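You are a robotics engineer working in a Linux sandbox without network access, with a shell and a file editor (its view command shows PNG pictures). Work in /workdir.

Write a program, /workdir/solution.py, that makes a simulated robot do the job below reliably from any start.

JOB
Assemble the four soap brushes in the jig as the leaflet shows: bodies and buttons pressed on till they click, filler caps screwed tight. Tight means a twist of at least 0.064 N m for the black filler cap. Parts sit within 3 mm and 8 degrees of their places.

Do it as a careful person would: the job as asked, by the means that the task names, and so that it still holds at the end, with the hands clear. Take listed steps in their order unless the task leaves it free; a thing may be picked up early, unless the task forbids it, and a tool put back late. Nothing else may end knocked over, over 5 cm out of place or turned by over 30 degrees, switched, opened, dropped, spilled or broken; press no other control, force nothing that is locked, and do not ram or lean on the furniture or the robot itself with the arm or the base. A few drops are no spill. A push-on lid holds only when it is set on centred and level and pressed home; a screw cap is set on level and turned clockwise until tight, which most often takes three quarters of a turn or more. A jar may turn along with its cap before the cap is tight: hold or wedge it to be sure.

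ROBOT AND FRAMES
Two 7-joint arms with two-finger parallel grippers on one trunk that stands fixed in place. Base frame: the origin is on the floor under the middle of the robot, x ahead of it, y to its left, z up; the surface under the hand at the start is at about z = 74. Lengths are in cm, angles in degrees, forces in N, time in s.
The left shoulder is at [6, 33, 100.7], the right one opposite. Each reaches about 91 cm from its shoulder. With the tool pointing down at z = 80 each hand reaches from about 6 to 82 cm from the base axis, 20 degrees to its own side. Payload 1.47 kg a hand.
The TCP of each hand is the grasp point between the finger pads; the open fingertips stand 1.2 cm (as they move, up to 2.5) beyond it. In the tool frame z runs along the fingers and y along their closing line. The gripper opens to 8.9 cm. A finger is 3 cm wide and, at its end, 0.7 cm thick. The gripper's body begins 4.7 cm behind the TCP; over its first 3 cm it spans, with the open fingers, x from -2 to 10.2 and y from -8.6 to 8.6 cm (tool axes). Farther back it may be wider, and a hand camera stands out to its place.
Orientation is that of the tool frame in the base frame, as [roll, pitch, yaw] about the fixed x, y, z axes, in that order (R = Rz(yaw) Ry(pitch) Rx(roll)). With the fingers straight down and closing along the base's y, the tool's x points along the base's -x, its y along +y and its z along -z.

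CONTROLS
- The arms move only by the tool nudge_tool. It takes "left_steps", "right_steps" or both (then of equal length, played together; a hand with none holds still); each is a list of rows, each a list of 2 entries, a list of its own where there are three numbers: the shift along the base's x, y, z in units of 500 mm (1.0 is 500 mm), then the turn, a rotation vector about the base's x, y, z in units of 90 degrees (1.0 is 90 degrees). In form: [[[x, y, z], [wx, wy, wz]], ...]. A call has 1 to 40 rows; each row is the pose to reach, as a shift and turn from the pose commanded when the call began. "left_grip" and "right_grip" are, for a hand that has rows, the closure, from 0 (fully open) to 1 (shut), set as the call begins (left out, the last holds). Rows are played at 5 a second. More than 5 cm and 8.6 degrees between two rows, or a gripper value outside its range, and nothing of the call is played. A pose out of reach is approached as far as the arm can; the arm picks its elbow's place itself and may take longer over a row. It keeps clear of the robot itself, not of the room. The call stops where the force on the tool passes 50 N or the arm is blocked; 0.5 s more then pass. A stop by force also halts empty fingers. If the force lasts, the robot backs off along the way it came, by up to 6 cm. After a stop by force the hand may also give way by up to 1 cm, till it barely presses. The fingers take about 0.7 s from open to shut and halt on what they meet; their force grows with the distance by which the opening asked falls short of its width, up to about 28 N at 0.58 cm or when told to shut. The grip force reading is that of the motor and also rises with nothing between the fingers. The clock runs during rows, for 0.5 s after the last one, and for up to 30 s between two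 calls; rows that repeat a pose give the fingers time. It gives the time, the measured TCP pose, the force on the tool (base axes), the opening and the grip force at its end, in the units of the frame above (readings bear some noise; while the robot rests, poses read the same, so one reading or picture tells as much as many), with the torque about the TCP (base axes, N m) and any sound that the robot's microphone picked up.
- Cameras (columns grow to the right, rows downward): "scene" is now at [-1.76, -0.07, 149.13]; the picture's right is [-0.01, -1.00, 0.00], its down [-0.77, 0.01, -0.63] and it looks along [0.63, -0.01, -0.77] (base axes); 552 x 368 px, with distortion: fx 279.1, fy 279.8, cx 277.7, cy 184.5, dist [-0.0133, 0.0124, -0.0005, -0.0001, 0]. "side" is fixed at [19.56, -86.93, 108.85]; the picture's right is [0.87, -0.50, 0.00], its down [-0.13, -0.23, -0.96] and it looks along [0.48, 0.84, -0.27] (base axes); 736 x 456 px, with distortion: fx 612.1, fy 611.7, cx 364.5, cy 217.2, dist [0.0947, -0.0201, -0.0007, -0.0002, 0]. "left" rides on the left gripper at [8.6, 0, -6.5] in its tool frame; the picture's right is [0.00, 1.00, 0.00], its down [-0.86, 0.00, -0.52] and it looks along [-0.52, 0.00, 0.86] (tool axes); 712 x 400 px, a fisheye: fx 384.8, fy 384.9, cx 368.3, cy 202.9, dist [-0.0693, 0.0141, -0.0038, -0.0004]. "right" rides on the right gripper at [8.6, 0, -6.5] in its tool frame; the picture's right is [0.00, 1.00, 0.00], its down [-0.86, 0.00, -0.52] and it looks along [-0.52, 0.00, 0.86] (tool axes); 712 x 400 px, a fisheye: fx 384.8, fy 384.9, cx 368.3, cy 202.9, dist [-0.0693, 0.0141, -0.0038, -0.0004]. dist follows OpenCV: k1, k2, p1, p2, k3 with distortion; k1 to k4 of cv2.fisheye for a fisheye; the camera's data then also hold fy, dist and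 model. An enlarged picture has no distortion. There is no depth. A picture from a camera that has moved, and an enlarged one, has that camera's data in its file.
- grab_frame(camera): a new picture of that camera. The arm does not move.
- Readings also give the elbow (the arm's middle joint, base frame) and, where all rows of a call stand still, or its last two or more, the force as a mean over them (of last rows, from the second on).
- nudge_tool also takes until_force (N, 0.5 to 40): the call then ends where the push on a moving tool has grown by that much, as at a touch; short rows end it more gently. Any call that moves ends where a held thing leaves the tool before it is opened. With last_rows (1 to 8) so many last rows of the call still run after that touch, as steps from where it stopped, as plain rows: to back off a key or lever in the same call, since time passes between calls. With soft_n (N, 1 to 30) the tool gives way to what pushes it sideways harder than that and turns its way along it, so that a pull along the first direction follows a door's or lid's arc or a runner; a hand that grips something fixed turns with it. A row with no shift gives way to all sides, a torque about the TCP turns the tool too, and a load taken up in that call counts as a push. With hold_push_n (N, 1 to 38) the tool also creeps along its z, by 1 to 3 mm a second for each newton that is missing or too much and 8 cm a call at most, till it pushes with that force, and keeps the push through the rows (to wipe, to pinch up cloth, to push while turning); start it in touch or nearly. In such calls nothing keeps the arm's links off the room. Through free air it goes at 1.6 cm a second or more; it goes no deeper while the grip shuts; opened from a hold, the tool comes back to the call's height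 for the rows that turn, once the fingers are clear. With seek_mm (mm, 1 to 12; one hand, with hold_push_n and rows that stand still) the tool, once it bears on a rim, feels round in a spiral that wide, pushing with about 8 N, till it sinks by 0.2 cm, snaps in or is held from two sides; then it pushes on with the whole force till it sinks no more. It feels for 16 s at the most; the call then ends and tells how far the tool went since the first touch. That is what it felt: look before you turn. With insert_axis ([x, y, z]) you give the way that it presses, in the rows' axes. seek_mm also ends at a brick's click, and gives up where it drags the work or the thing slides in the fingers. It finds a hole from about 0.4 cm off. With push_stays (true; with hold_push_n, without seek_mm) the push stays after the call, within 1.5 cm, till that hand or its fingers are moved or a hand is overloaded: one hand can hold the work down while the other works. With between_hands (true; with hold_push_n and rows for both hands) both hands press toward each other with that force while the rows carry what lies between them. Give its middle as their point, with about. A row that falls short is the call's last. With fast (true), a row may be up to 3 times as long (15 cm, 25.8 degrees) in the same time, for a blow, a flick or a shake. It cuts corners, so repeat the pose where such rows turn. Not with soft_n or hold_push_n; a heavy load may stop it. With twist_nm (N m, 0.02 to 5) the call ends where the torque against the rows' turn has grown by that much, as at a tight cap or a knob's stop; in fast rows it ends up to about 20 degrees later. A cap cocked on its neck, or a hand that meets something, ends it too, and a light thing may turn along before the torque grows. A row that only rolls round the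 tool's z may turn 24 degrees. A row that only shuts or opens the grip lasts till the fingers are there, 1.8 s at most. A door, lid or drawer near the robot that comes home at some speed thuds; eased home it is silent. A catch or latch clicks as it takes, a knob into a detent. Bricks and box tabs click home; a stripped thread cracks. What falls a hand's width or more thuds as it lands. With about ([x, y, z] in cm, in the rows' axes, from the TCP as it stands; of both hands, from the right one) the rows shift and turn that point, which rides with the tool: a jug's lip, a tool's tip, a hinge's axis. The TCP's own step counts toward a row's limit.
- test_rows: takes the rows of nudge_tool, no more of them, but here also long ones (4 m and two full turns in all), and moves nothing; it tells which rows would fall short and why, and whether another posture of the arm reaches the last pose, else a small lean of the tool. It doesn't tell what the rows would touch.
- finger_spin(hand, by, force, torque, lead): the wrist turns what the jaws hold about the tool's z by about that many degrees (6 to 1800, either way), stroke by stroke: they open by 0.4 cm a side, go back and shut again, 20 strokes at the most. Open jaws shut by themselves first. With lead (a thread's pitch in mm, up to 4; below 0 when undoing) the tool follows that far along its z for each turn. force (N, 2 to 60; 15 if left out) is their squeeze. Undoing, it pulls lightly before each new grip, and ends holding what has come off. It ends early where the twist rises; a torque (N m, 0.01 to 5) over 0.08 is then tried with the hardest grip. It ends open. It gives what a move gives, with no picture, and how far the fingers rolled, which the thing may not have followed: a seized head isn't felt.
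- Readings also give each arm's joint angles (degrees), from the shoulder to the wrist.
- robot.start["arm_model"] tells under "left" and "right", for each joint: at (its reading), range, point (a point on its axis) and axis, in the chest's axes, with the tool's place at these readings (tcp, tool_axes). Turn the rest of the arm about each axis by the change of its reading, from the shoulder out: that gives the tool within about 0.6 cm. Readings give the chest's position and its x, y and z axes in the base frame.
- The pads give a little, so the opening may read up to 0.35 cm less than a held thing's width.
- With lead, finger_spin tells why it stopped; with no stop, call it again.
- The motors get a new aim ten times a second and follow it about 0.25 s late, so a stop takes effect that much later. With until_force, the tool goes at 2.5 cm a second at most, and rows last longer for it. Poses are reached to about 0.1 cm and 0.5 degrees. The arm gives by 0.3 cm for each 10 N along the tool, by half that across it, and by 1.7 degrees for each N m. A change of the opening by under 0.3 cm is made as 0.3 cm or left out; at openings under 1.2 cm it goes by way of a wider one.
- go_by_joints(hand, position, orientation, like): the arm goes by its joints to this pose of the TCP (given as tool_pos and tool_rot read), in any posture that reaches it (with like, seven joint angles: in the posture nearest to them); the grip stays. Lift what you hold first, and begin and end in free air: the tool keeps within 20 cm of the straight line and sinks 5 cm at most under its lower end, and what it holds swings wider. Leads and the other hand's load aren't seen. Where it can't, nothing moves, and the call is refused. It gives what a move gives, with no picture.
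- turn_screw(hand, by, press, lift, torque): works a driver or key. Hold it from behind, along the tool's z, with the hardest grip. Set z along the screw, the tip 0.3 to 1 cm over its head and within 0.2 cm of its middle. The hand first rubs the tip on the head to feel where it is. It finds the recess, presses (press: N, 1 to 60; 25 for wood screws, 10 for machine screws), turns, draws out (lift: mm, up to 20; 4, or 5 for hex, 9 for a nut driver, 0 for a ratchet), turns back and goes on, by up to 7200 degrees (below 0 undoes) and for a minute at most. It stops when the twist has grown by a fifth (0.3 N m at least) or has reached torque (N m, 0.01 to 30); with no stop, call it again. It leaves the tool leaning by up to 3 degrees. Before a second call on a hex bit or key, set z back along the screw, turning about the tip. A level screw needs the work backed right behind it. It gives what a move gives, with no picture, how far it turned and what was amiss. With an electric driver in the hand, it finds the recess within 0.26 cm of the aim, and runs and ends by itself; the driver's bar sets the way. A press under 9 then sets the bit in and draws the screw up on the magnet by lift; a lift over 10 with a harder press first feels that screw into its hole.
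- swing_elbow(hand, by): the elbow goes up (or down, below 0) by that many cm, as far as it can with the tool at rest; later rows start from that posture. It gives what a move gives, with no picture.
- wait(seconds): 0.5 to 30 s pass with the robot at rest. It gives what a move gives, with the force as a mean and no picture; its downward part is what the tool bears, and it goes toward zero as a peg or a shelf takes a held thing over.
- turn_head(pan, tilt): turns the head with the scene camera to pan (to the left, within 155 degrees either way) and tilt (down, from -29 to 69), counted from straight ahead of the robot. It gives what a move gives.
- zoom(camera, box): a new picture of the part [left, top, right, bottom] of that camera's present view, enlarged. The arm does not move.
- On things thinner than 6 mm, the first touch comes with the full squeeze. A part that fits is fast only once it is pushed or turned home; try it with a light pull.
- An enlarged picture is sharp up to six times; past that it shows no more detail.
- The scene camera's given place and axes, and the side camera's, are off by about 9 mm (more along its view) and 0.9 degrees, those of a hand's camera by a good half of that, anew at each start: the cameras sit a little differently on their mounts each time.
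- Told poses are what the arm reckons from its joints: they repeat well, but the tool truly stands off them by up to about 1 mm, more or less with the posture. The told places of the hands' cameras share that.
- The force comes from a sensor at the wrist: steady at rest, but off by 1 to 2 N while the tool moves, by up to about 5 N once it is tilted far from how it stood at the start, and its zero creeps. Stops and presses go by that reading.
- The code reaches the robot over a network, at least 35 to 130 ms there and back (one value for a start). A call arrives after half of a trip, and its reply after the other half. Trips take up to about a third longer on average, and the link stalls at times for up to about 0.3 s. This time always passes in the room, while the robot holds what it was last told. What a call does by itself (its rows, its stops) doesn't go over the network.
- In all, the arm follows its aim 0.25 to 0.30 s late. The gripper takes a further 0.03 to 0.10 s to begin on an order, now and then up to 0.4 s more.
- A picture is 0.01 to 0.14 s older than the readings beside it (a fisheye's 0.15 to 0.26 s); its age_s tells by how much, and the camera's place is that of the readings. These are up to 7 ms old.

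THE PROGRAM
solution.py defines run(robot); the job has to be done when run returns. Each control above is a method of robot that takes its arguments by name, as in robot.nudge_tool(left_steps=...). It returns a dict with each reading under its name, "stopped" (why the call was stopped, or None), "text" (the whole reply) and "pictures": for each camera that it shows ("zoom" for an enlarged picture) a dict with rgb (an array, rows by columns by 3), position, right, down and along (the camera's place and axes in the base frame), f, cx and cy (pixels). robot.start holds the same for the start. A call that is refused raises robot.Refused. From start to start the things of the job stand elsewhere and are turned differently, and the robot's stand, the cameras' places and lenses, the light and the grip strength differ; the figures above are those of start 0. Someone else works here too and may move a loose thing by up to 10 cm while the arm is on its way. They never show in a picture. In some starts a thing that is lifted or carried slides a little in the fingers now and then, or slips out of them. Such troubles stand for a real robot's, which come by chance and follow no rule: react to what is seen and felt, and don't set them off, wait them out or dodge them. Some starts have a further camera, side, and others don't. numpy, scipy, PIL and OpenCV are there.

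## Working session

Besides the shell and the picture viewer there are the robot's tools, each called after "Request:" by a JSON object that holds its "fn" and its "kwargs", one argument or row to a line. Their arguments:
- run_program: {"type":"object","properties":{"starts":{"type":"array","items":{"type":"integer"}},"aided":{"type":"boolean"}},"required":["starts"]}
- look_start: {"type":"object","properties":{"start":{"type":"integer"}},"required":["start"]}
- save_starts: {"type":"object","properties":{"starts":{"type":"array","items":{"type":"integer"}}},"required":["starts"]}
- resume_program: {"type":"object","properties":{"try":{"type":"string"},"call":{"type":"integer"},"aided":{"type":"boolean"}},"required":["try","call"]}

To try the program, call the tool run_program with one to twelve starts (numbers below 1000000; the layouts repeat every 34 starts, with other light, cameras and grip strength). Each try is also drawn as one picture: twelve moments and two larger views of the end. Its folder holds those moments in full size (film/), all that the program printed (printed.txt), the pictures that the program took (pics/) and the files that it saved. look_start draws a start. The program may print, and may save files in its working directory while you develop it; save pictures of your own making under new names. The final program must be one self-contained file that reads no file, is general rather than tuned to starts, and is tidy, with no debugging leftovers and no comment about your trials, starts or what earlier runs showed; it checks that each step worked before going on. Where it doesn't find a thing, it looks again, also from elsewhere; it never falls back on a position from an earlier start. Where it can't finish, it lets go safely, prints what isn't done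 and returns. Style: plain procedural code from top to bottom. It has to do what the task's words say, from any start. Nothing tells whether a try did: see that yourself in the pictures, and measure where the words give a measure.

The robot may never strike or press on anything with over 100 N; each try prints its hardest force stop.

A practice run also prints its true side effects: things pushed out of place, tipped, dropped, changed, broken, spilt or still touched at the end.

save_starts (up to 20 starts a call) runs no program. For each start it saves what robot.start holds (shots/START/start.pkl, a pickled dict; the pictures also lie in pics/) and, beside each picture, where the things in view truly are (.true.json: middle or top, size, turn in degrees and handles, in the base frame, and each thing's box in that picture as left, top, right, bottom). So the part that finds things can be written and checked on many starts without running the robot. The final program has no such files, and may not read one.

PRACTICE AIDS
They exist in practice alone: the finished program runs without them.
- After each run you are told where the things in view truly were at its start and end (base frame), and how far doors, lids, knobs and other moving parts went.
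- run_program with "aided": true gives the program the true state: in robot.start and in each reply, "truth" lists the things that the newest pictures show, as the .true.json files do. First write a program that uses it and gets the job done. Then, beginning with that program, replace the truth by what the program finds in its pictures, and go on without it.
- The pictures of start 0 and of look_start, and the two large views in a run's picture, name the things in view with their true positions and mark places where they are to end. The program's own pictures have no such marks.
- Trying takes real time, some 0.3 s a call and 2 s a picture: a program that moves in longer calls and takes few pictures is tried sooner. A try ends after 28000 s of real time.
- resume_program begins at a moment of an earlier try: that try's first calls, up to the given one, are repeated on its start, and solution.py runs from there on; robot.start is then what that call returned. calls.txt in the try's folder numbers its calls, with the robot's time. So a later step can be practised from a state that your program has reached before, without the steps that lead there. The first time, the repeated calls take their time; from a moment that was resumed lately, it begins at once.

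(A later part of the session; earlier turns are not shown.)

```bash
cd /workdir; for d in runs/025_*; do echo "$d printed=$(wc -c < $d/printed.txt) results=$(grep -c 'RESULT.*True' $d/log.txt) falses=$(grep -c 'RESULT.*False' $d/log.txt)"; grep HEARD $d/log.txt | sed 's/^[^H]*HEARD/HEARD/' | cut -c1-80 | sort | uniq -c | sort -rn | head -5; grep screwed $d/log.txt | cut -c1-140; done
```

```text
runs/025_start137 printed=0 results=20 falses=0
      8 HEARD heard: snap
1119.9 #798 screwed 734.91 twist 0.160 True 
1240.1 #870 screwed 722.69 twist 0.169 True 
1353.7 #940 screwed 723.67 twist 0.260 True 
1471.1 #1010 screwed 722.27 twist 0.297 True 
runs/025_start139 printed=0 results=20 falses=0
      8 HEARD heard: snap
1225.3 #853 screwed 723.62 twist 0.249 True 
1344.1 #920 screwed 721.50 twist 0.278 True 
1494.2 #1035 screwed 722.56 twist 0.209 True 
1626.5 #1132 screwed 720.58 twist 0.154 True 
runs/025_start141 printed=0 results=20 falses=0
      8 HEARD heard: snap
1095.3 #795 screwed 723.37 twist 0.201 True 
1210.0 #864 screwed 723.32 twist 0.282 True 
1346.2 #955 screwed 722.45 twist 0.240 True 
1463.5 #1024 screwed 721.13 twist 0.296 True 
runs/025_start143 printed=0 results=20 falses=0
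      8 HEARD heard: snap
1177.8 #775 screwed 721.40 twist 0.285 True 
1298.5 #847 screwed 721.28 twist 0.162 True 
1426.4 #921 screwed 721.83 twist 0.200 True 
1557.5 #997 screwed 721.03 twist 0.229 True 
runs/025_start145 printed=0 results=20 falses=0
      8 HEARD heard: snap
1328.6 #931 screwed 723.78 twist 0.210 True 
1445.2 #1000 screwed 722.45 twist 0.171 True 
1558.3 #1068 screwed 722.60 twist 0.181 True 
1707.0 #1160 screwed 721.20 twist 0.190 True 
runs/025_start147 printed=0 results=20 falses=0
      8 HEARD heard: snap
1154.2 #814 screwed 719.20 twist 0.200 True 
1277.5 #889 screwed 723.56 twist 0.260 True 
1397.2 #963 screwed 722.06 twist 0.279 True 
1514.5 #1031 screwed 721.13 twist 0.203 True 
runs/025_start149 printed=0 results=20 falses=0
      8 HEARD heard: snap
1151.8 #773 screwed 724.70 twist 0.290 True 
1271.9 #845 screwed 721.67 twist 0.177 True 
1385.5 #915 screwed 723.70 twist 0.190 True 
1504.2 #986 screwed 723.13 twist 0.289 True 
runs/025_start151 printed=0 results=20 falses=0
      8 HEARD heard: snap
1292.9 #840 screwed 722.09 twist 0.170 True 
1409.8 #909 screwed 722.76 twist 0.210 True 
1527.3 #977 screwed 723.62 twist 0.172 True 
1721.7 #1094 screwed 722.66 twist 0.231 True 
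runs/025_start153 printed=0 results=20 falses=0
      8 HEARD heard: snap
1146.5 #813 screwed 723.60 twist 0.229 True 
1261.7 #884 screwed 724.27 twist 0.303 True 
1382.7 #957 screwed 722.82 twist 0.316 True 
1491.1 #1027 screwed 722.70 twist 0.271 True 
runs/025_start155 printed=0 results=20 falses=0
      8 HEARD heard: snap
1248.8 #853 screwed 724.06 twist 0.167 True 
1372.8 #927 screwed 725.37 twist 0.189 True 
1500.1 #1004 screwed 724.70 twist 0.169 True 
1737.1 #1164 screwed 716.32 twist 0.277 True 
runs/025_start157 printed=0 results=20 falses=0
      8 HEARD heard: snap
1171.6 #838 screwed 722.26 twist 0.300 True 
1291.7 #906 screwed 721.77 twist 0.301 True 
1408.1 #975 screwed 722.00 twist 0.231 True 
1520.7 #1044 screwed 723.86 twist 0.210 True 
runs/025_start159 printed=0 results=20 falses=0
      8 HEARD heard: snap
1127.5 #784 screwed 722.90 twist 0.210 True 
1245.5 #855 screwed 722.10 twist 0.178 True 
1365.5 #927 screwed 720.12 twist 0.249 True 
1493.0 #1001 screwed 723.15 twist 0.309 True 
```

```bash
cd /workdir; python dev/near.py 025 | tail -60; cat dev/final.sh; wc -l src/*
```

```text
{'SET DOWN': 10, 'CARRY': 2, 'LOST': 2, 'WOUND UP': 2, 'wider': 5}
pecks [(('body', 1), 46), (('body', 2), 2), (('button', 1), 48), (('cap', 1), 48), (('pad', 1), 48), (('plunger', 1), 48)]
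('cal', '-') 24 median -0.15 [(-0.3, '141'), (-0.23, '145'), (-0.22, '157'), (-0.21, '149')]
('hover', 'body') 52 median 0.84 [(0.12, '145#232'), (0.64, '157#355'), (0.69, '141#225'), (0.69, '157#235')]
('hover', 'button') 50 median 0.91 [(0.6, '153#668'), (0.76, '153#695'), (0.83, '139#616'), (0.83, '155#641')]
('hover', 'cap') 53 median 0.84 [(0.72, '155#859'), (0.74, '145#1074'), (0.76, '147#898'), (0.76, '157#762')]
('hover', 'pad') 51 median 0.86 [(0.09, '149#131'), (0.17, '147#153'), (0.71, '155#131'), (0.73, '151#235')]
('hover', 'plunger') 50 median 0.86 [(0.72, '141#516'), (0.74, '157#450'), (0.77, '159#419'), (0.78, '143#440')]
('hover shift', 'body') 52 median -0.05 [(-0.4, '145#232'), (-0.24, '157#235'), (-0.16, '145#405'), (-0.12, '141#266')]
('hover shift', 'button') 50 median -0.06 [(-0.21, '155#599'), (-0.19, '155#641'), (-0.16, '139#616'), (-0.13, '137#607')]
('hover shift', 'cap') 53 median -0.08 [(-0.23, '155#859'), (-0.22, '139#926'), (-0.22, '155#933'), (-0.18, '141#729')]
('hover shift', 'pad') 51 median -0.06 [(-0.45, '147#153'), (-0.12, '139#166'), (-0.12, '149#148'), (-0.11, '151#235')]
('hover shift', 'plunger') 50 median -0.05 [(-0.28, '155#413'), (-0.14, '137#562'), (-0.12, '157#533'), (-0.11, '137#519')]
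('in hand', 'body') 50 median 0.78 [(0.57, '145#285'), (0.64, '151#323'), (0.64, '157#316'), (0.68, '149#376')]
('in hand', 'button') 48 median 0.86 [(0.61, '155#647'), (0.61, '155#748'), (0.68, '137#613'), (0.68, '151#708')]
('in hand', 'cap') 48 median 0.83 [(0.58, '149#715'), (0.63, '149#857'), (0.65, '151#783'), (0.66, '155#1070')]
('in hand', 'pad') 48 median 0.75 [(0.61, '151#241'), (0.64, '155#185'), (0.66, '141#179'), (0.66, '145#185')]
('in hand', 'plunger') 48 median 0.75 [(0.6, '151#508'), (0.6, '151#591'), (0.61, '151#549'), (0.62, '141#480')]
('seated?', 'body') 51 median 0.85 [(0.8, '143#378'), (0.82, '145#375'), (0.82, '149#355'), (0.82, '149#390')]
('seated?', 'button') 48 median 0.93 [(0.88, '141#707'), (0.89, '153#581'), (0.9, '143#703'), (0.92, '137#713')]
('seated?', 'cap') 48 median 0.82 [(0.75, '139#1039'), (0.75, '157#842'), (0.76, '155#1008'), (0.76, '155#931')]
('seated?', 'pad') 48 median 0.91 [(0.8, '149#237'), (0.8, '159#178'), (0.81, '153#173'), (0.81, '159#224')]
('seated?', 'plunger') 48 median 0.9 [(0.86, '137#545'), (0.86, '141#410'), (0.87, '137#461'), (0.87, '137#585')]
('support', 'body') 50 median 0.81 [(0.7, '141#315'), (0.7, '145#457'), (0.71, '149#336'), (0.72, '137#344')]
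('support', 'button') 48 median 0.89 [(0.75, '137#692'), (0.78, '137#666'), (0.79, '137#638'), (0.8, '137#613')]
('support', 'cap') 48 median 0.89 [(0.8, '159#796'), (0.86, '141#807'), (0.87, '137#952'), (0.87, '141#735')]
('support', 'plunger') 48 median 0.87 [(0.79, '141#393'), (0.83, '143#403'), (0.84, '147#421'), (0.84, '155#511')]
#!/bin/bash
# builds the final solution.py (or $1) from src without the development lines
cd /workdir
OUT=${1:-solution.py}
cat src/[0-9]*.py | grep -Ev '^\s*log\(|# DEV$' > $OUT
python - $OUT <<'P'
import ast,sys,builtins,re
s=open(sys.argv[1]).read(); t=ast.parse(s)
top={n.name for n in t.body if isinstance(n,ast.FunctionDef)}
for n in t.body:
    if isinstance(n,ast.Assign):
        top|={x.id for k in n.targets for x in ast.walk(k) if isinstance(x,ast.Name)}
    if isinstance(n,(ast.Import,ast.ImportFrom)): top|={(a.asname or a.name) for a in n.names}
loads={x.id for x in ast.walk(t) if isinstance(x,ast.Name) and isinstance(x.ctx,ast.Load)}
print('unused top:',sorted(top-loads-{'run'}))
for f in t.body:
    if isinstance(f,ast.FunctionDef):
        st={x.id for x in ast.walk(f) if isinstance(x,ast.Name) and isinstance(x.ctx,ast.Store)}|{a.arg for x in ast.walk(f) if isinstance(x,ast.arguments) for a in x.args+x.kwonlyargs+[y for y in (x.vararg,x.kwarg) if y]}|{x.name for x in ast.walk(f) if isinstance(x,ast.FunctionDef) and x is not f}
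        ld={x.id for x in ast.walk(f) if isinstance(x,ast.Name) and isinstance(x.ctx,ast.Load)}
        if st-ld-{'_'}: print('unused in',f.name,st-ld-{'_'})
        if ld-st-top-set(dir(builtins)): print('UNDEFINED in',f.name,ld-st-top-set(dir(builtins)))
L=s.split('\n'); print(len(L),'lines; long:',[(i+1,len(l)) for i,l in enumerate(L) if len(l)>120])
P
   213 src/10_core.py
   194 src/20_camera.py
   206 src/30_space.py
   327 src/35_shapes.py
   105 src/40_bench.py
   182 src/45_stock.py
   185 src/50_plan.py
   191 src/60_hands.py
    72 src/62_rake.py
   234 src/65_seat.py
    88 src/70_run.py
    75 src/dev_log.py
  2072 total
```

```bash
cd /workdir; dev/final.sh /tmp/clean.py; sed -n 1,520p /tmp/clean.py
```

```text
unused top: []
1954 lines; long: []
"""Assembles four soap brushes in their jig, in the order of the leaflet.

Lengths are in cm, angles in degrees, forces in N. A pose is a 4 x 4 matrix. The jig's frame has
its origin on the plate in the middle of the row of pockets, with x toward the cradles. A part's
frame has its origin in the middle of its underside (a body's: under its bore), with z upward.
"""
import functools

import cv2
import numpy as np
from scipy.optimize import least_squares
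from scipy.spatial import KDTree
from scipy.spatial.transform import Rotation

HANDS = ("left", "right")
SHOULDER = {"left": np.array([6.0, 33.0, 100.7]), "right": np.array([6.0, -33.0, 100.7])}
FULL_OPENING = 8.88
UP = np.array([0.0, 0.0, 1.0])
HUES = {"green": 122.0, "blue": 211.0, "pink": 341.0, "yellow": 49.0, "orange": 17.0}
BRUSH_COLOURS = ("green", "blue", "pink", "yellow")
KINDS = ("pad", "body", "plunger", "button", "cap")
ROUND = {"plunger": "white", "button": "orange", "cap": "black"}

TABLE_Z = 74.0
PLATE_HEIGHT = 2.1
MAT_HEIGHT = 0.9
STATION_Y = (9.9, 3.3, -3.3, -9.9)
LABEL_X = -3.72
NECK_X = 11.2

state = {}


# ---------------------------------------------------------------- geometry

def turn(axis, angle):
    """Rotation matrix about a named base axis or about a vector."""
    if isinstance(axis, str):
        axis = np.eye(3)["xyz".index(axis)]
    return Rotation.from_rotvec(np.asarray(axis, float) * angle, degrees=True).as_matrix()


def pose_of(position=(0, 0, 0), rotation=np.eye(3)):
    pose = np.eye(4)
    pose[:3, :3], pose[:3, 3] = rotation, position
    return pose


def shifted(pose, shift):
    return pose_of(pose[:3, 3] + shift, pose[:3, :3])


def inverse(pose):
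    return np.linalg.inv(pose)


def carried(pose, points):
    """Points given in a frame, expressed outside it. Takes one pose or a stack of them."""
    points = np.asarray(points, float)
    origin = pose[..., :3, 3] if points.ndim == 1 else pose[..., None, :3, 3]
    return points @ np.swapaxes(pose[..., :3, :3], -1, -2) + origin


def unit(vectors):
    return vectors / np.maximum(np.linalg.norm(vectors, axis=-1, keepdims=True), 1e-9)


def wrap(angle):
    return (angle + 180.0) % 360.0 - 180.0


def heading(vectors):
    return np.degrees(np.arctan2(vectors[..., 1], vectors[..., 0]))


def angle_between(first, second):
    return np.degrees(np.arccos(np.clip(np.sum(first * second, axis=-1), -1.0, 1.0)))


def rotation_vector(rotation):
    return Rotation.from_matrix(rotation).as_rotvec(degrees=True)


def tool_rotation(yaw, tilt=0.0):
    """Fingers down with the camera on the side that yaw points to; tilt swings them that way."""
    return turn("z", yaw) @ turn("y", -tilt) @ np.diag([1.0, -1.0, -1.0])


def fingertip(width):
    """How far the fingertips stand beyond the TCP at an opening."""
    return np.interp(width, [0, 1.2, 2.2, 3.2, 4, 5, 7, FULL_OPENING],
                     [2.46, 2.53, 2.53, 2.5, 2.44, 2.27, 1.89, 1.24])


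CAMERA_MOUNT = pose_of([8.62, 0.0, -6.45], turn("y", -31.2) @ turn("z", 90))


# ---------------------------------------------------------------- moving the arms

def command(name, **arguments):
    """Calls one of the robot's controls, keeps its readings and notes a click."""
    state["reply"] = getattr(state["robot"], name)(**arguments)
    state["clicked"] |= "snap" in state["reply"]["text"].partition("heard:")[2]
    return state["reply"]


def reading(hand, name):
    return np.array(state["reply"][hand + "_" + name], float)


def tool_pose(hand):
    rotation = Rotation.from_euler("xyz", reading(hand, "tool_rot"), degrees=True)
    return pose_of(reading(hand, "tool_pos"), rotation.as_matrix())


def rows_for(poses, base):
    return [[((pose[:3, 3] - base[:3, 3]) / 50).tolist(),
             (rotation_vector(pose[:3, :3] @ base[:3, :3].T) / 90).tolist()] for pose in poses]


def play(hand, poses, width=None, loaded=False, **options):
    """Plays poses as rows and keeps track of the commanded pose. Returns why it stopped, if so."""
    if width is not None:
        options[hand + "_grip"] = float(np.clip(1 - width / FULL_OPENING, 0, 1))
    options[hand + "_steps"] = rows_for(poses, state["aim"][hand])
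    reply = command("nudge_tool", **options)
    error = tool_pose(hand)[:3, 3] - poses[-1][:3, 3]
    twist = rotation_vector(tool_pose(hand)[:3, :3] @ poses[-1][:3, :3].T)
    astray = np.linalg.norm(error) > 0.5 or np.linalg.norm(twist) > 4
    pressing = loaded or astray and np.linalg.norm(reading(hand, "contact_force")) > 6
    if reply["stopped"] or ("out of reach" in reply["text"] if pressing else astray):
        state["aim"][hand], state["trust"][hand] = tool_pose(hand), 1
        return reply["stopped"] or "fell short"
    state["aim"][hand] = poses[-1]
    if pressing and not loaded:
        return "blocked"
    if not loaded:
        state["trust"][hand] = min(state["trust"][hand] + 1, 4)
        share = 1 / state["trust"][hand]
        state["aim"][hand] = pose_of(poses[-1][:3, 3] + share * error,
                                     turn(twist, share / 2) @ poses[-1][:3, :3])
    return None


def lean_and_yaw(pose):
    """Splits the tool's orientation into a lean (a level rotation vector) and a yaw."""
    axis = np.cross(-UP, pose[:3, 2])
    lean = unit(axis) * angle_between(-UP, pose[:3, 2])
    return lean, heading(turn(lean, -1) @ pose[:3, 0])


def between(hand, start, end, step=4.0, wrist=0.0):
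    """Rows from start to end. The yaw goes the way round that keeps the last joint in range."""
    (lean0, yaw0), (lean1, yaw1) = lean_and_yaw(start), lean_and_yaw(end)
    bearing0, bearing1 = (heading(pose[:3, 3] - SHOULDER[hand]) for pose in (start, end))
    yaw0 = bearing0 + wrist + wrap(yaw0 - bearing0 - wrist)
    yaw1 = bearing1 + wrap(yaw1 - bearing1)
    if abs(wrap(yaw1 - yaw0)) < 20:
        yaw1 = yaw0 + wrap(yaw1 - yaw0)
    way = end[:3, 3] - start[:3, 3]
    count = int(max(np.linalg.norm(way) / step,
                    np.hypot(np.linalg.norm(lean1 - lean0), yaw1 - yaw0) / 7.5)) + 1
    return [pose_of(start[:3, 3] + way * share,
                    turn(lean0 + (lean1 - lean0) * share, 1)
                    @ tool_rotation(yaw0 + (yaw1 - yaw0) * share))
            for share in np.arange(1, count + 1) / count]


def move(hand, *waypoints, width=None, settle=0, step=4.0):
    """Goes through free air by straight legs. Returns why it stopped, if it did."""
    wrist = reading(hand, "joint angles")[6] * (1 if hand == "left" else -1)
    poses, start = [], state["aim"][hand]
    for waypoint in waypoints:
        leg = between(hand, start, waypoint, step, wrist if abs(wrist) > 120 else 0.0)
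        if len(leg) > 2:
            leg = (between(hand, start, leg[0], step / 2, wrist) + leg[1:-1]
                   + between(hand, leg[-2], waypoint, step / 2.5))
        poses += leg
        start = waypoint
    poses += [start] * settle
    while poses:
        turns = [np.linalg.norm(row[1]) for row in rows_for(poses[:40], state["aim"][hand])]
        count = next((index for index, size in enumerate(turns) if size > 1.8), len(turns))
        stopped = play(hand, poses[:count], width)
        if stopped:
            return stopped
        poses = poses[count:]
    return None


def swing_to(hand, pose):
    """Goes by the joints into the posture with the elbow up, which rows alone would drift away from."""
    side, bearing = (1 if hand == "right" else -1), heading(pose[:3, 3] - SHOULDER[hand])
    like = [side * bearing, 0, 0, 120, 0, 70, side * wrap(bearing - lean_and_yaw(pose)[1])]
    try:
        command("go_by_joints", hand=hand, position=pose[:3, 3].tolist(), like=[float(angle) for angle in like],
                orientation=Rotation.from_matrix(pose[:3, :3]).as_euler("xyz", degrees=True).tolist())
        state["aim"][hand], state["trust"][hand] = tool_pose(hand), 1
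    except state["robot"].Refused:
        move(hand, pose)


def wound_up(hand, limits):
    """Whether one of the four joints that turn about the arm's length has gone beyond its limit."""
    return np.any(np.abs(reading(hand, "joint angles")[::2]) > limits)


def set_width(hand, width):
    return play(hand, [state["aim"][hand]], width, loaded=True)


# ---------------------------------------------------------------- cameras

def view_of(camera, picture):
    """A picture with its camera's corrected pose and with its colour cast taken out."""
    axes = np.array([picture["right"], picture["down"], picture["along"]], float).T
    told = pose_of(picture["position"], Rotation.from_matrix(axes).as_matrix())
    return {"camera": camera, "told": told, "pose": told @ state["mount_error"][camera],
            "image": picture["rgb"].astype(np.float32) * state["white"][camera],
            "focal": np.array([picture["f"], picture.get("fy", picture["f"])]),
            "middle": np.array([picture["cx"], picture["cy"]]),
            "model": picture.get("model"), "dist": picture.get("dist")}


def project(view, points):
    local = (np.asarray(points, float) - view["pose"][:3, 3]) @ view["pose"][:3, :3]
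    flat = local[..., :2] / np.maximum(local[..., 2:], 1e-3)
    radius = np.maximum(np.linalg.norm(flat, axis=-1, keepdims=True), 1e-9)
    if view["model"] == "fisheye":
        angle = np.arctan(radius)
        flat = flat * angle / radius * np.polyval([*view["dist"][::-1], 1.0], angle ** 2)
    elif view["model"]:
        flat = flat * np.polyval([view["dist"][1], view["dist"][0], 1.0], radius ** 2)
    return flat * view["focal"] + view["middle"]


def in_picture(view, pixels, margin=2):
    size = np.array(view["image"].shape[1::-1])
    return np.all((pixels > margin) & (pixels < size - 1 - margin), axis=-1)


def sample(image, pixels, border=cv2.BORDER_REPLICATE):
    """Reads an image at a two-dimensional array of pixels."""
    pixels = np.clip(pixels, -5000, 5000).astype(np.float32)
    return cv2.remap(image, pixels[..., 0], pixels[..., 1], cv2.INTER_LINEAR, borderMode=border)


def take(camera, points=None):
    """A new picture; with points, enlarged on them. A hand's picture is placed by its tool's readings."""
    robot, lens = state["robot"], state["lens"][camera]
    told = tool_pose(camera) @ CAMERA_MOUNT if camera in HANDS else lens["told"]
    if points is None:
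        picture = robot.grab_frame(camera=camera)["pictures"][camera]
    else:
        pixels = project(dict(lens, pose=told @ state["mount_error"][camera]), points)
        size = np.array(lens["image"].shape[1::-1])
        low = np.clip(pixels.min(0), 0, size - 40)
        high = np.clip(pixels.max(0), low + 40, size)
        picture = robot.zoom(camera=camera, box=[int(value) for value in (*low, *high)])["pictures"]["zoom"]
    if camera in HANDS:
        state["offsets"][camera].append(told[:3, 3] - picture["position"])
        picture = dict(picture, position=picture["position"] + np.median(state["offsets"][camera][-7:], axis=0))
    view = view_of(camera, picture)
    if points is None:
        state["lens"][camera] = view
    return view


def around(point, radius):
    return point + radius * np.vstack([np.eye(3), -np.eye(3)])


def floor_grid(frame, xs, ys, height, cell):
    """A level grid of points in a frame; rows run along its x, columns along its y."""
    x, y = np.meshgrid(np.arange(*xs, cell), np.arange(*ys, cell), indexing="ij")
    return carried(frame, np.stack([x, y, np.full(x.shape, height)], -1).reshape(-1, 3)).reshape(*x.shape, 3)


def from_above(view, grid):
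    return sample(view["image"], project(view, grid), cv2.BORDER_CONSTANT)


def blur(image, sigma):
    return cv2.GaussianBlur(image.astype(np.float32), (0, 0), sigma)


def ramp(values, low, high):
    return np.clip((values - low) / (high - low), 0, 1)


def hue_and_saturation(image):
    """Brightness beyond that of matt plastic counts as sheen and does not lessen the saturation."""
    hsv = cv2.cvtColor(np.maximum(image, 1).astype(np.float32), cv2.COLOR_RGB2HSV)
    return hsv[..., 0], hsv[..., 1] * hsv[..., 2] / (np.minimum(hsv[..., 2], 150) + 8)


def colour_mask(image, colour):
    """How much each pixel looks like the plastic of that colour, from 0 to 1."""
    hue, saturation = hue_and_saturation(image)
    if colour == "black":
        return ramp(image[..., 0], 105, 80) * ramp(image[..., 0] / (image[..., 2] + 6), 1.3, 1.1)
    if colour == "white":
        return ramp(image[..., 0], 70, 95) * ramp(saturation, 0.32, 0.22)
    spread, least = {"green": (45, 0.15), "blue": (28, 0.30), "pink": (22, 0.2),
                     "yellow": (13, 0.42), "orange": (16, 0.58)}[colour]
    return (ramp(np.abs(wrap(hue - HUES[colour])), spread + 4, spread - 4)
            * ramp(saturation, least - 0.05, least + 0.05))


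# ---------------------------------------------------------------- finding the jig

def label_points(jig):
    return carried(jig, [[LABEL_X, y, 0.05] for y in STATION_Y])


def tint_of(image):
    """Colour without brightness; a colour cast only adds a constant to it."""
    logs = np.log(image + 12)
    return logs - logs.mean(-1, keepdims=True)


def label_tints():
    """The direction in which each label's colour differs from grey, one column a colour."""
    hsv = np.float32([[[HUES[colour], 0.5, 200] for colour in BRUSH_COLOURS]])
    return unit(tint_of(cv2.cvtColor(hsv, cv2.COLOR_HSV2RGB)[0])).T


def search_jig(view):
    """Finds the row of four coloured labels, each before a dark pocket. Returns how clear it is and the jig's pose."""
    cell, best = 0.2, (0.0, None)
    for yaw in range(-30, 31, 3):
        frame = pose_of([60, 0, TABLE_Z + PLATE_HEIGHT], turn("z", yaw))
        grid = floor_grid(frame, (-35, 35), (-50, 50), 0, cell)
        image = cv2.blur(from_above(view, grid), (11, 3))
        tint, level = tint_of(image) @ label_tints(), np.log(image.mean(-1) + 12)
        beside = [np.roll(tint, shift, (0, 1)) for shift in ((0, 16), (0, -16), (8, 0), (-8, 0))]
        wall = np.min([np.roll(level, -behind, 0) for behind in range(5, 10)], axis=0)
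        floor = np.max([np.roll(level, -behind, 0) for behind in range(14, 26, 2)], axis=0)
        label = (tint - np.max(beside, axis=0)) * ramp(floor - wall, 0.3, 0.7)[..., None]
        stations = np.array([np.roll(label, -round(y / cell), 1) for y in STATION_Y])
        row = np.minimum(stations.max(-1).min(0), stations.max(0).min(-1))
        if row.max() > best[0]:
            middle = grid[np.unravel_index(row.argmax(), row.shape)]
            best = (row.max(), pose_of(middle, frame[:3, :3]) @ pose_of([-LABEL_X, 0, 0]))
    return best


def find_labels(view, jig, slack):
    """The pixel and the colour of each label that is wholly seen within slack of its place."""
    cell, found = 0.04, {}
    for index, y in enumerate(STATION_Y):
        eye = carried(inverse(jig), view["pose"][:3, 3])
        grid = floor_grid(jig, (LABEL_X - 1 - slack, LABEL_X + 1 + slack), (y - 3.2, y + 3.2), 0.05, cell)
        if eye[0] - LABEL_X > 0.36 * eye[2] or not in_picture(view, project(view, grid[40:-40, 30:-30])).all():
            continue
        image = blur(from_above(view, grid), 1.5)
        shade = image / np.maximum(image.mean(-1, keepdims=True), 0.6 * np.percentile(image, 75))
        shade -= shade.mean(-1, keepdims=True)
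        strengths = (shade - np.median(shade, axis=(0, 1))) @ label_tints()
        for colour, strength in zip(BRUSH_COLOURS, np.moveaxis(strengths, -1, 0)):
            level = np.sort(strength, axis=None)[-int(1.2 / cell ** 2)]
            count, _, boxes, middles = cv2.connectedComponentsWithStats(np.uint8(strength > 0.55 * level))
            for box, middle in zip(boxes[1:count] * cell, middles[1:count]):
                whole = 2.5 < box[2] < 3.3 and 0.7 < box[3] < 1.6 and box[4] * cell > 0.7 * box[2] * box[3]
                if whole and level > found.get(index, (0.1,))[0]:
                    point = sample(grid.astype(np.float32), middle[None, None])[0, 0]
                    found[index] = (level, project(view, point), colour)
    return {index: label[1:] for index, label in found.items()}


def mount_pose(error):
    return pose_of(error[:3], turn(error[3:6], 1))


def fit_mount(views, labels, jig, jig_is_known):
    """Fits a camera's mounting error, and the jig's pose unless it is known, to the labels' pixels."""
    def jig_pose(values):
        return pose_of(jig[:3, 3] + values[6:9], turn("z", values[9]) @ jig[:3, :3])

    def misfit(values):
        points, gaps = label_points(jig_pose(values)), []
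        for view, found in zip(views, labels):
            pixels = project(dict(view, pose=view["told"] @ mount_pose(values)), points)
            gaps += [pixels[index] - pixel for index, (pixel, _) in found.items()]
        spread = [0.5] * 6 + ([0.001] * 4 if jig_is_known else [5, 5, 0.04, 5])
        return np.concatenate(gaps + [0.5 * values / spread])

    result = least_squares(misfit, np.zeros(10), loss="soft_l1")
    return mount_pose(result.x), jig_pose(result.x), np.median(np.abs(result.fun[:-10]))


def balance_white(camera, views, jig):
    """Sets a camera's colour gains so that the mat beside the jig shows as a faintly blue mid grey."""
    colours = []
    for view in views:
        grid = floor_grid(jig, (-6, 16), (-41, 41), MAT_HEIGHT - PLATE_HEIGHT, 0.5)
        beside = np.abs(carried(inverse(jig), grid.reshape(-1, 3))[:, 1]) > 16
        image = from_above(view, grid).reshape(-1, 3)
        colours.append(image[beside & (image.min(-1) > 50)])
    mat = np.concatenate(colours)
    tint, level = np.median(tint_of(mat), axis=0), np.median(mat.mean(-1))
    state["white"][camera] *= np.float32([0.955, 1.01, 1.035] / np.exp(1.1 * tint) * 125 / level)


# ---------------------------------------------------------------- room to move

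def box_corners(xs, ys, zs):
    return np.array([[x, y, z] for x in xs for y in ys for z in zs], float)


def disc_corners(radius, zs, x=0.0, y=0.0):
    angles = np.radians(np.arange(0, 360, 30))
    return np.array([[x + radius * np.cos(a), y + radius * np.sin(a), z] for a in angles for z in zs])


MAT_Z, FLOOR_Z = MAT_HEIGHT - PLATE_HEIGHT, -PLATE_HEIGHT
MAT = box_corners((-6.2, 17.2), (-42, 42), (FLOOR_Z, MAT_Z))
PLATE = box_corners((-4.4, 15.4), (-13.7, 13.7), (MAT_Z, 0))
FENCES = [box_corners((-5.1, 16.1), (-5, 5), (MAT_Z, -0.3)), box_corners((0.5, 10.5), (-14.4, 14.4), (MAT_Z, -0.3))]
POCKETS = [box_corners((-2.78, 2.78), (y - 1.98, y + 1.98), (0, 1.05)) for y in STATION_Y]
CRADLES = [box_corners((10.3, 12.1), (y - 2.1, y + 2.1), (0, 3.25)) for y in STATION_Y]
HOLDERS = [disc_corners(0.95, (MAT_Z, MAT_Z + 0.45), 6.5, -19.4 - 5.8 * index) for index in range(4)]
BINS = [box_corners((20.5, 46), (26, 60), (FLOOR_Z, 8.5)), box_corners((-10, 18), (46, 66), (FLOOR_Z, 4.5))]
BLOCKS = {
    "pad": [box_corners((-2.3, 2.3), (-1.5, 1.5), (0, 2.2)), disc_corners(0.6, (2.2, 2.6))],
    "body": [box_corners((-2.7, 3), (-1.72, 1.72), (0, 2)), box_corners((3, 13.35), (-1.5, 1.5), (0, 2)),
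             disc_corners(0.7, (2, 2.8), NECK_X)],
    "plunger": [disc_corners(0.6, (0, 2.4))],
    "button": [disc_corners(1.1, (0, 1.3))],
    "cap": [disc_corners(1.1, (0, 1.4))],
}
MIDDLE = {"pad": np.array([0, 0, 1.85]), "body": np.array([5.3, 0, 1.0]), "plunger": np.array([0, 0, 1.2]),
          "button": np.array([0, 0, 0.65]), "cap": np.array([0, 0, 0.7])}
PARKED = {hand: pose_of([34, 1.45 * SHOULDER[hand][1], 103], tool_rotation(0, 10)) for hand in HANDS}
READY = {hand: pose_of([60, 0.75 * SHOULDER[hand][1], 94], tool_rotation(0)) for hand in HANDS}
EASY_LIMITS, LOADED_LIMITS = (110, 85, 125, 165), (140, 140, 140, 168)
MAP_CELL, MAP_CORNER, MAP_SIZE = 0.1, np.array([-45.0, -75.0]), (920, 1500)


def map_cells(points):
    bench = state["bench"]
    flat = (points[..., :2] - bench[:2, 3]) @ bench[:2, :2]
    return np.clip(np.rint((flat - MAP_CORNER) / MAP_CELL), 0, np.array(MAP_SIZE) - 1).astype(np.int32)


def height_map(blocks):
    """Heights above the floor of the table with convex blocks standing on it."""
    heights = np.full(MAP_SIZE, state["bench"][2, 3] + FLOOR_Z, np.float32)
    for block in sorted(blocks, key=lambda corners: corners[:, 2].max()):
        hull = cv2.convexHull(np.ascontiguousarray(map_cells(block)[:, ::-1]))
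        cv2.fillConvexPoly(heights, hull, float(block[:, 2].max()))
    return heights


def height_at(heights, points):
    cells = map_cells(points)
    return heights[cells[..., 0], cells[..., 1]]


def middle_of(part):
    return carried(part["pose"], MIDDLE[part["kind"]])


def blocks_of(part):
    return [carried(part["pose"], block) for block in BLOCKS[part["kind"]]]


def leaflet_blocks():
    """The leaflet that leans behind the jig, as a flight of steps."""
    return [box_corners((25 + 0.42 * rise, 46), (state["leaflet end"], 27), (FLOOR_Z, FLOOR_Z + rise + 1.5))
            for rise in np.arange(0, 28, 1.5)]


def obstacles(*ignored):
    """Height maps of all but the ignored parts, widened by a narrow, a middling and a wide margin."""
    blocks = [carried(state["bench"], block)
              for block in [MAT, PLATE] + FENCES + POCKETS + CRADLES + HOLDERS + BINS + leaflet_blocks()]
    for part in state["parts"]:
        if not any(part is other for other in ignored):
            blocks += blocks_of(part)
    heights = height_map(blocks)
    return [cv2.dilate(heights, cv2.getStructuringElement(cv2.MORPH_ELLIPSE, (size, size))) for size in (3, 9, 17)]


def finger_points(narrow, wide):
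    """The outside of both fingers as they move between two openings, in the tool's frame."""
    tip, points = fingertip(narrow), []
    for side in (-1, 1):
        for y in np.linspace(narrow / 2, wide / 2 + 0.72, 3):
            points += [[x, side * y, tip] for x in np.linspace(-1.5, 1.5, 7)]
            points += [[x, side * y, tip - back] for x in (-1.5, 1.5) for back in (0.6, 1.2, 2, 3)]
        points += [[x, side * (wide / 2 + 1.45), tip - back] for x in (-1.3, -0.45, 0.45, 1.3) for back in (0.95, 2.4)]
    return np.array(points)


def hand_points(wide):
    """The outside of the knuckles, the gripper's body, the camera and the wrist, in the tool's frame."""
    points = [[x, y, z] for z, out in ((-1.2, 2.7), (-3, 4.2)) for x in (-1.9, 1.9)
              for y in np.linspace(-wide / 2 - out, wide / 2 + out, 7)]
    points += [[x, y, z] for z in (-4.7, -7.7) for x in (-2, 2) for y in np.linspace(-1, 1, 9) * (4.6 + wide / 2)]
    points += [[x, y, z] for z in (-4.7, -8) for x in (6, 10.2) for y in (-3, -1, 1, 3)]
    points += [[-5.9, y, z] for y in (-1.8, 1.8) for z in (-8, -12)]
    return np.vstack([points, disc_corners(3.9, (-9, -12)), disc_corners(5.5, (-15,)), disc_corners(6.5, (-20,))])


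def clearance(poses, points, heights):
    """How far the lowest of the points stays above the map at each pose."""
    placed = carried(poses, points)
    return np.min(placed[..., 2] - height_at(heights, placed), axis=-1)


def stretch(hand, poses):
    """Distance from the shoulder to the wrist, which is 64.9 when the arm is straight."""
    to_shoulder = SHOULDER[hand] - carried(poses, [0, 0, -24.7])
    along = np.sum(to_shoulder * poses[..., :3, 2], axis=-1)
    return np.hypot(along, np.sqrt(np.sum(to_shoulder ** 2, axis=-1) - along ** 2) - 7.6)


def strain(hand, poses):
    """How awkward poses are for an arm; infinite where it should not go."""
```

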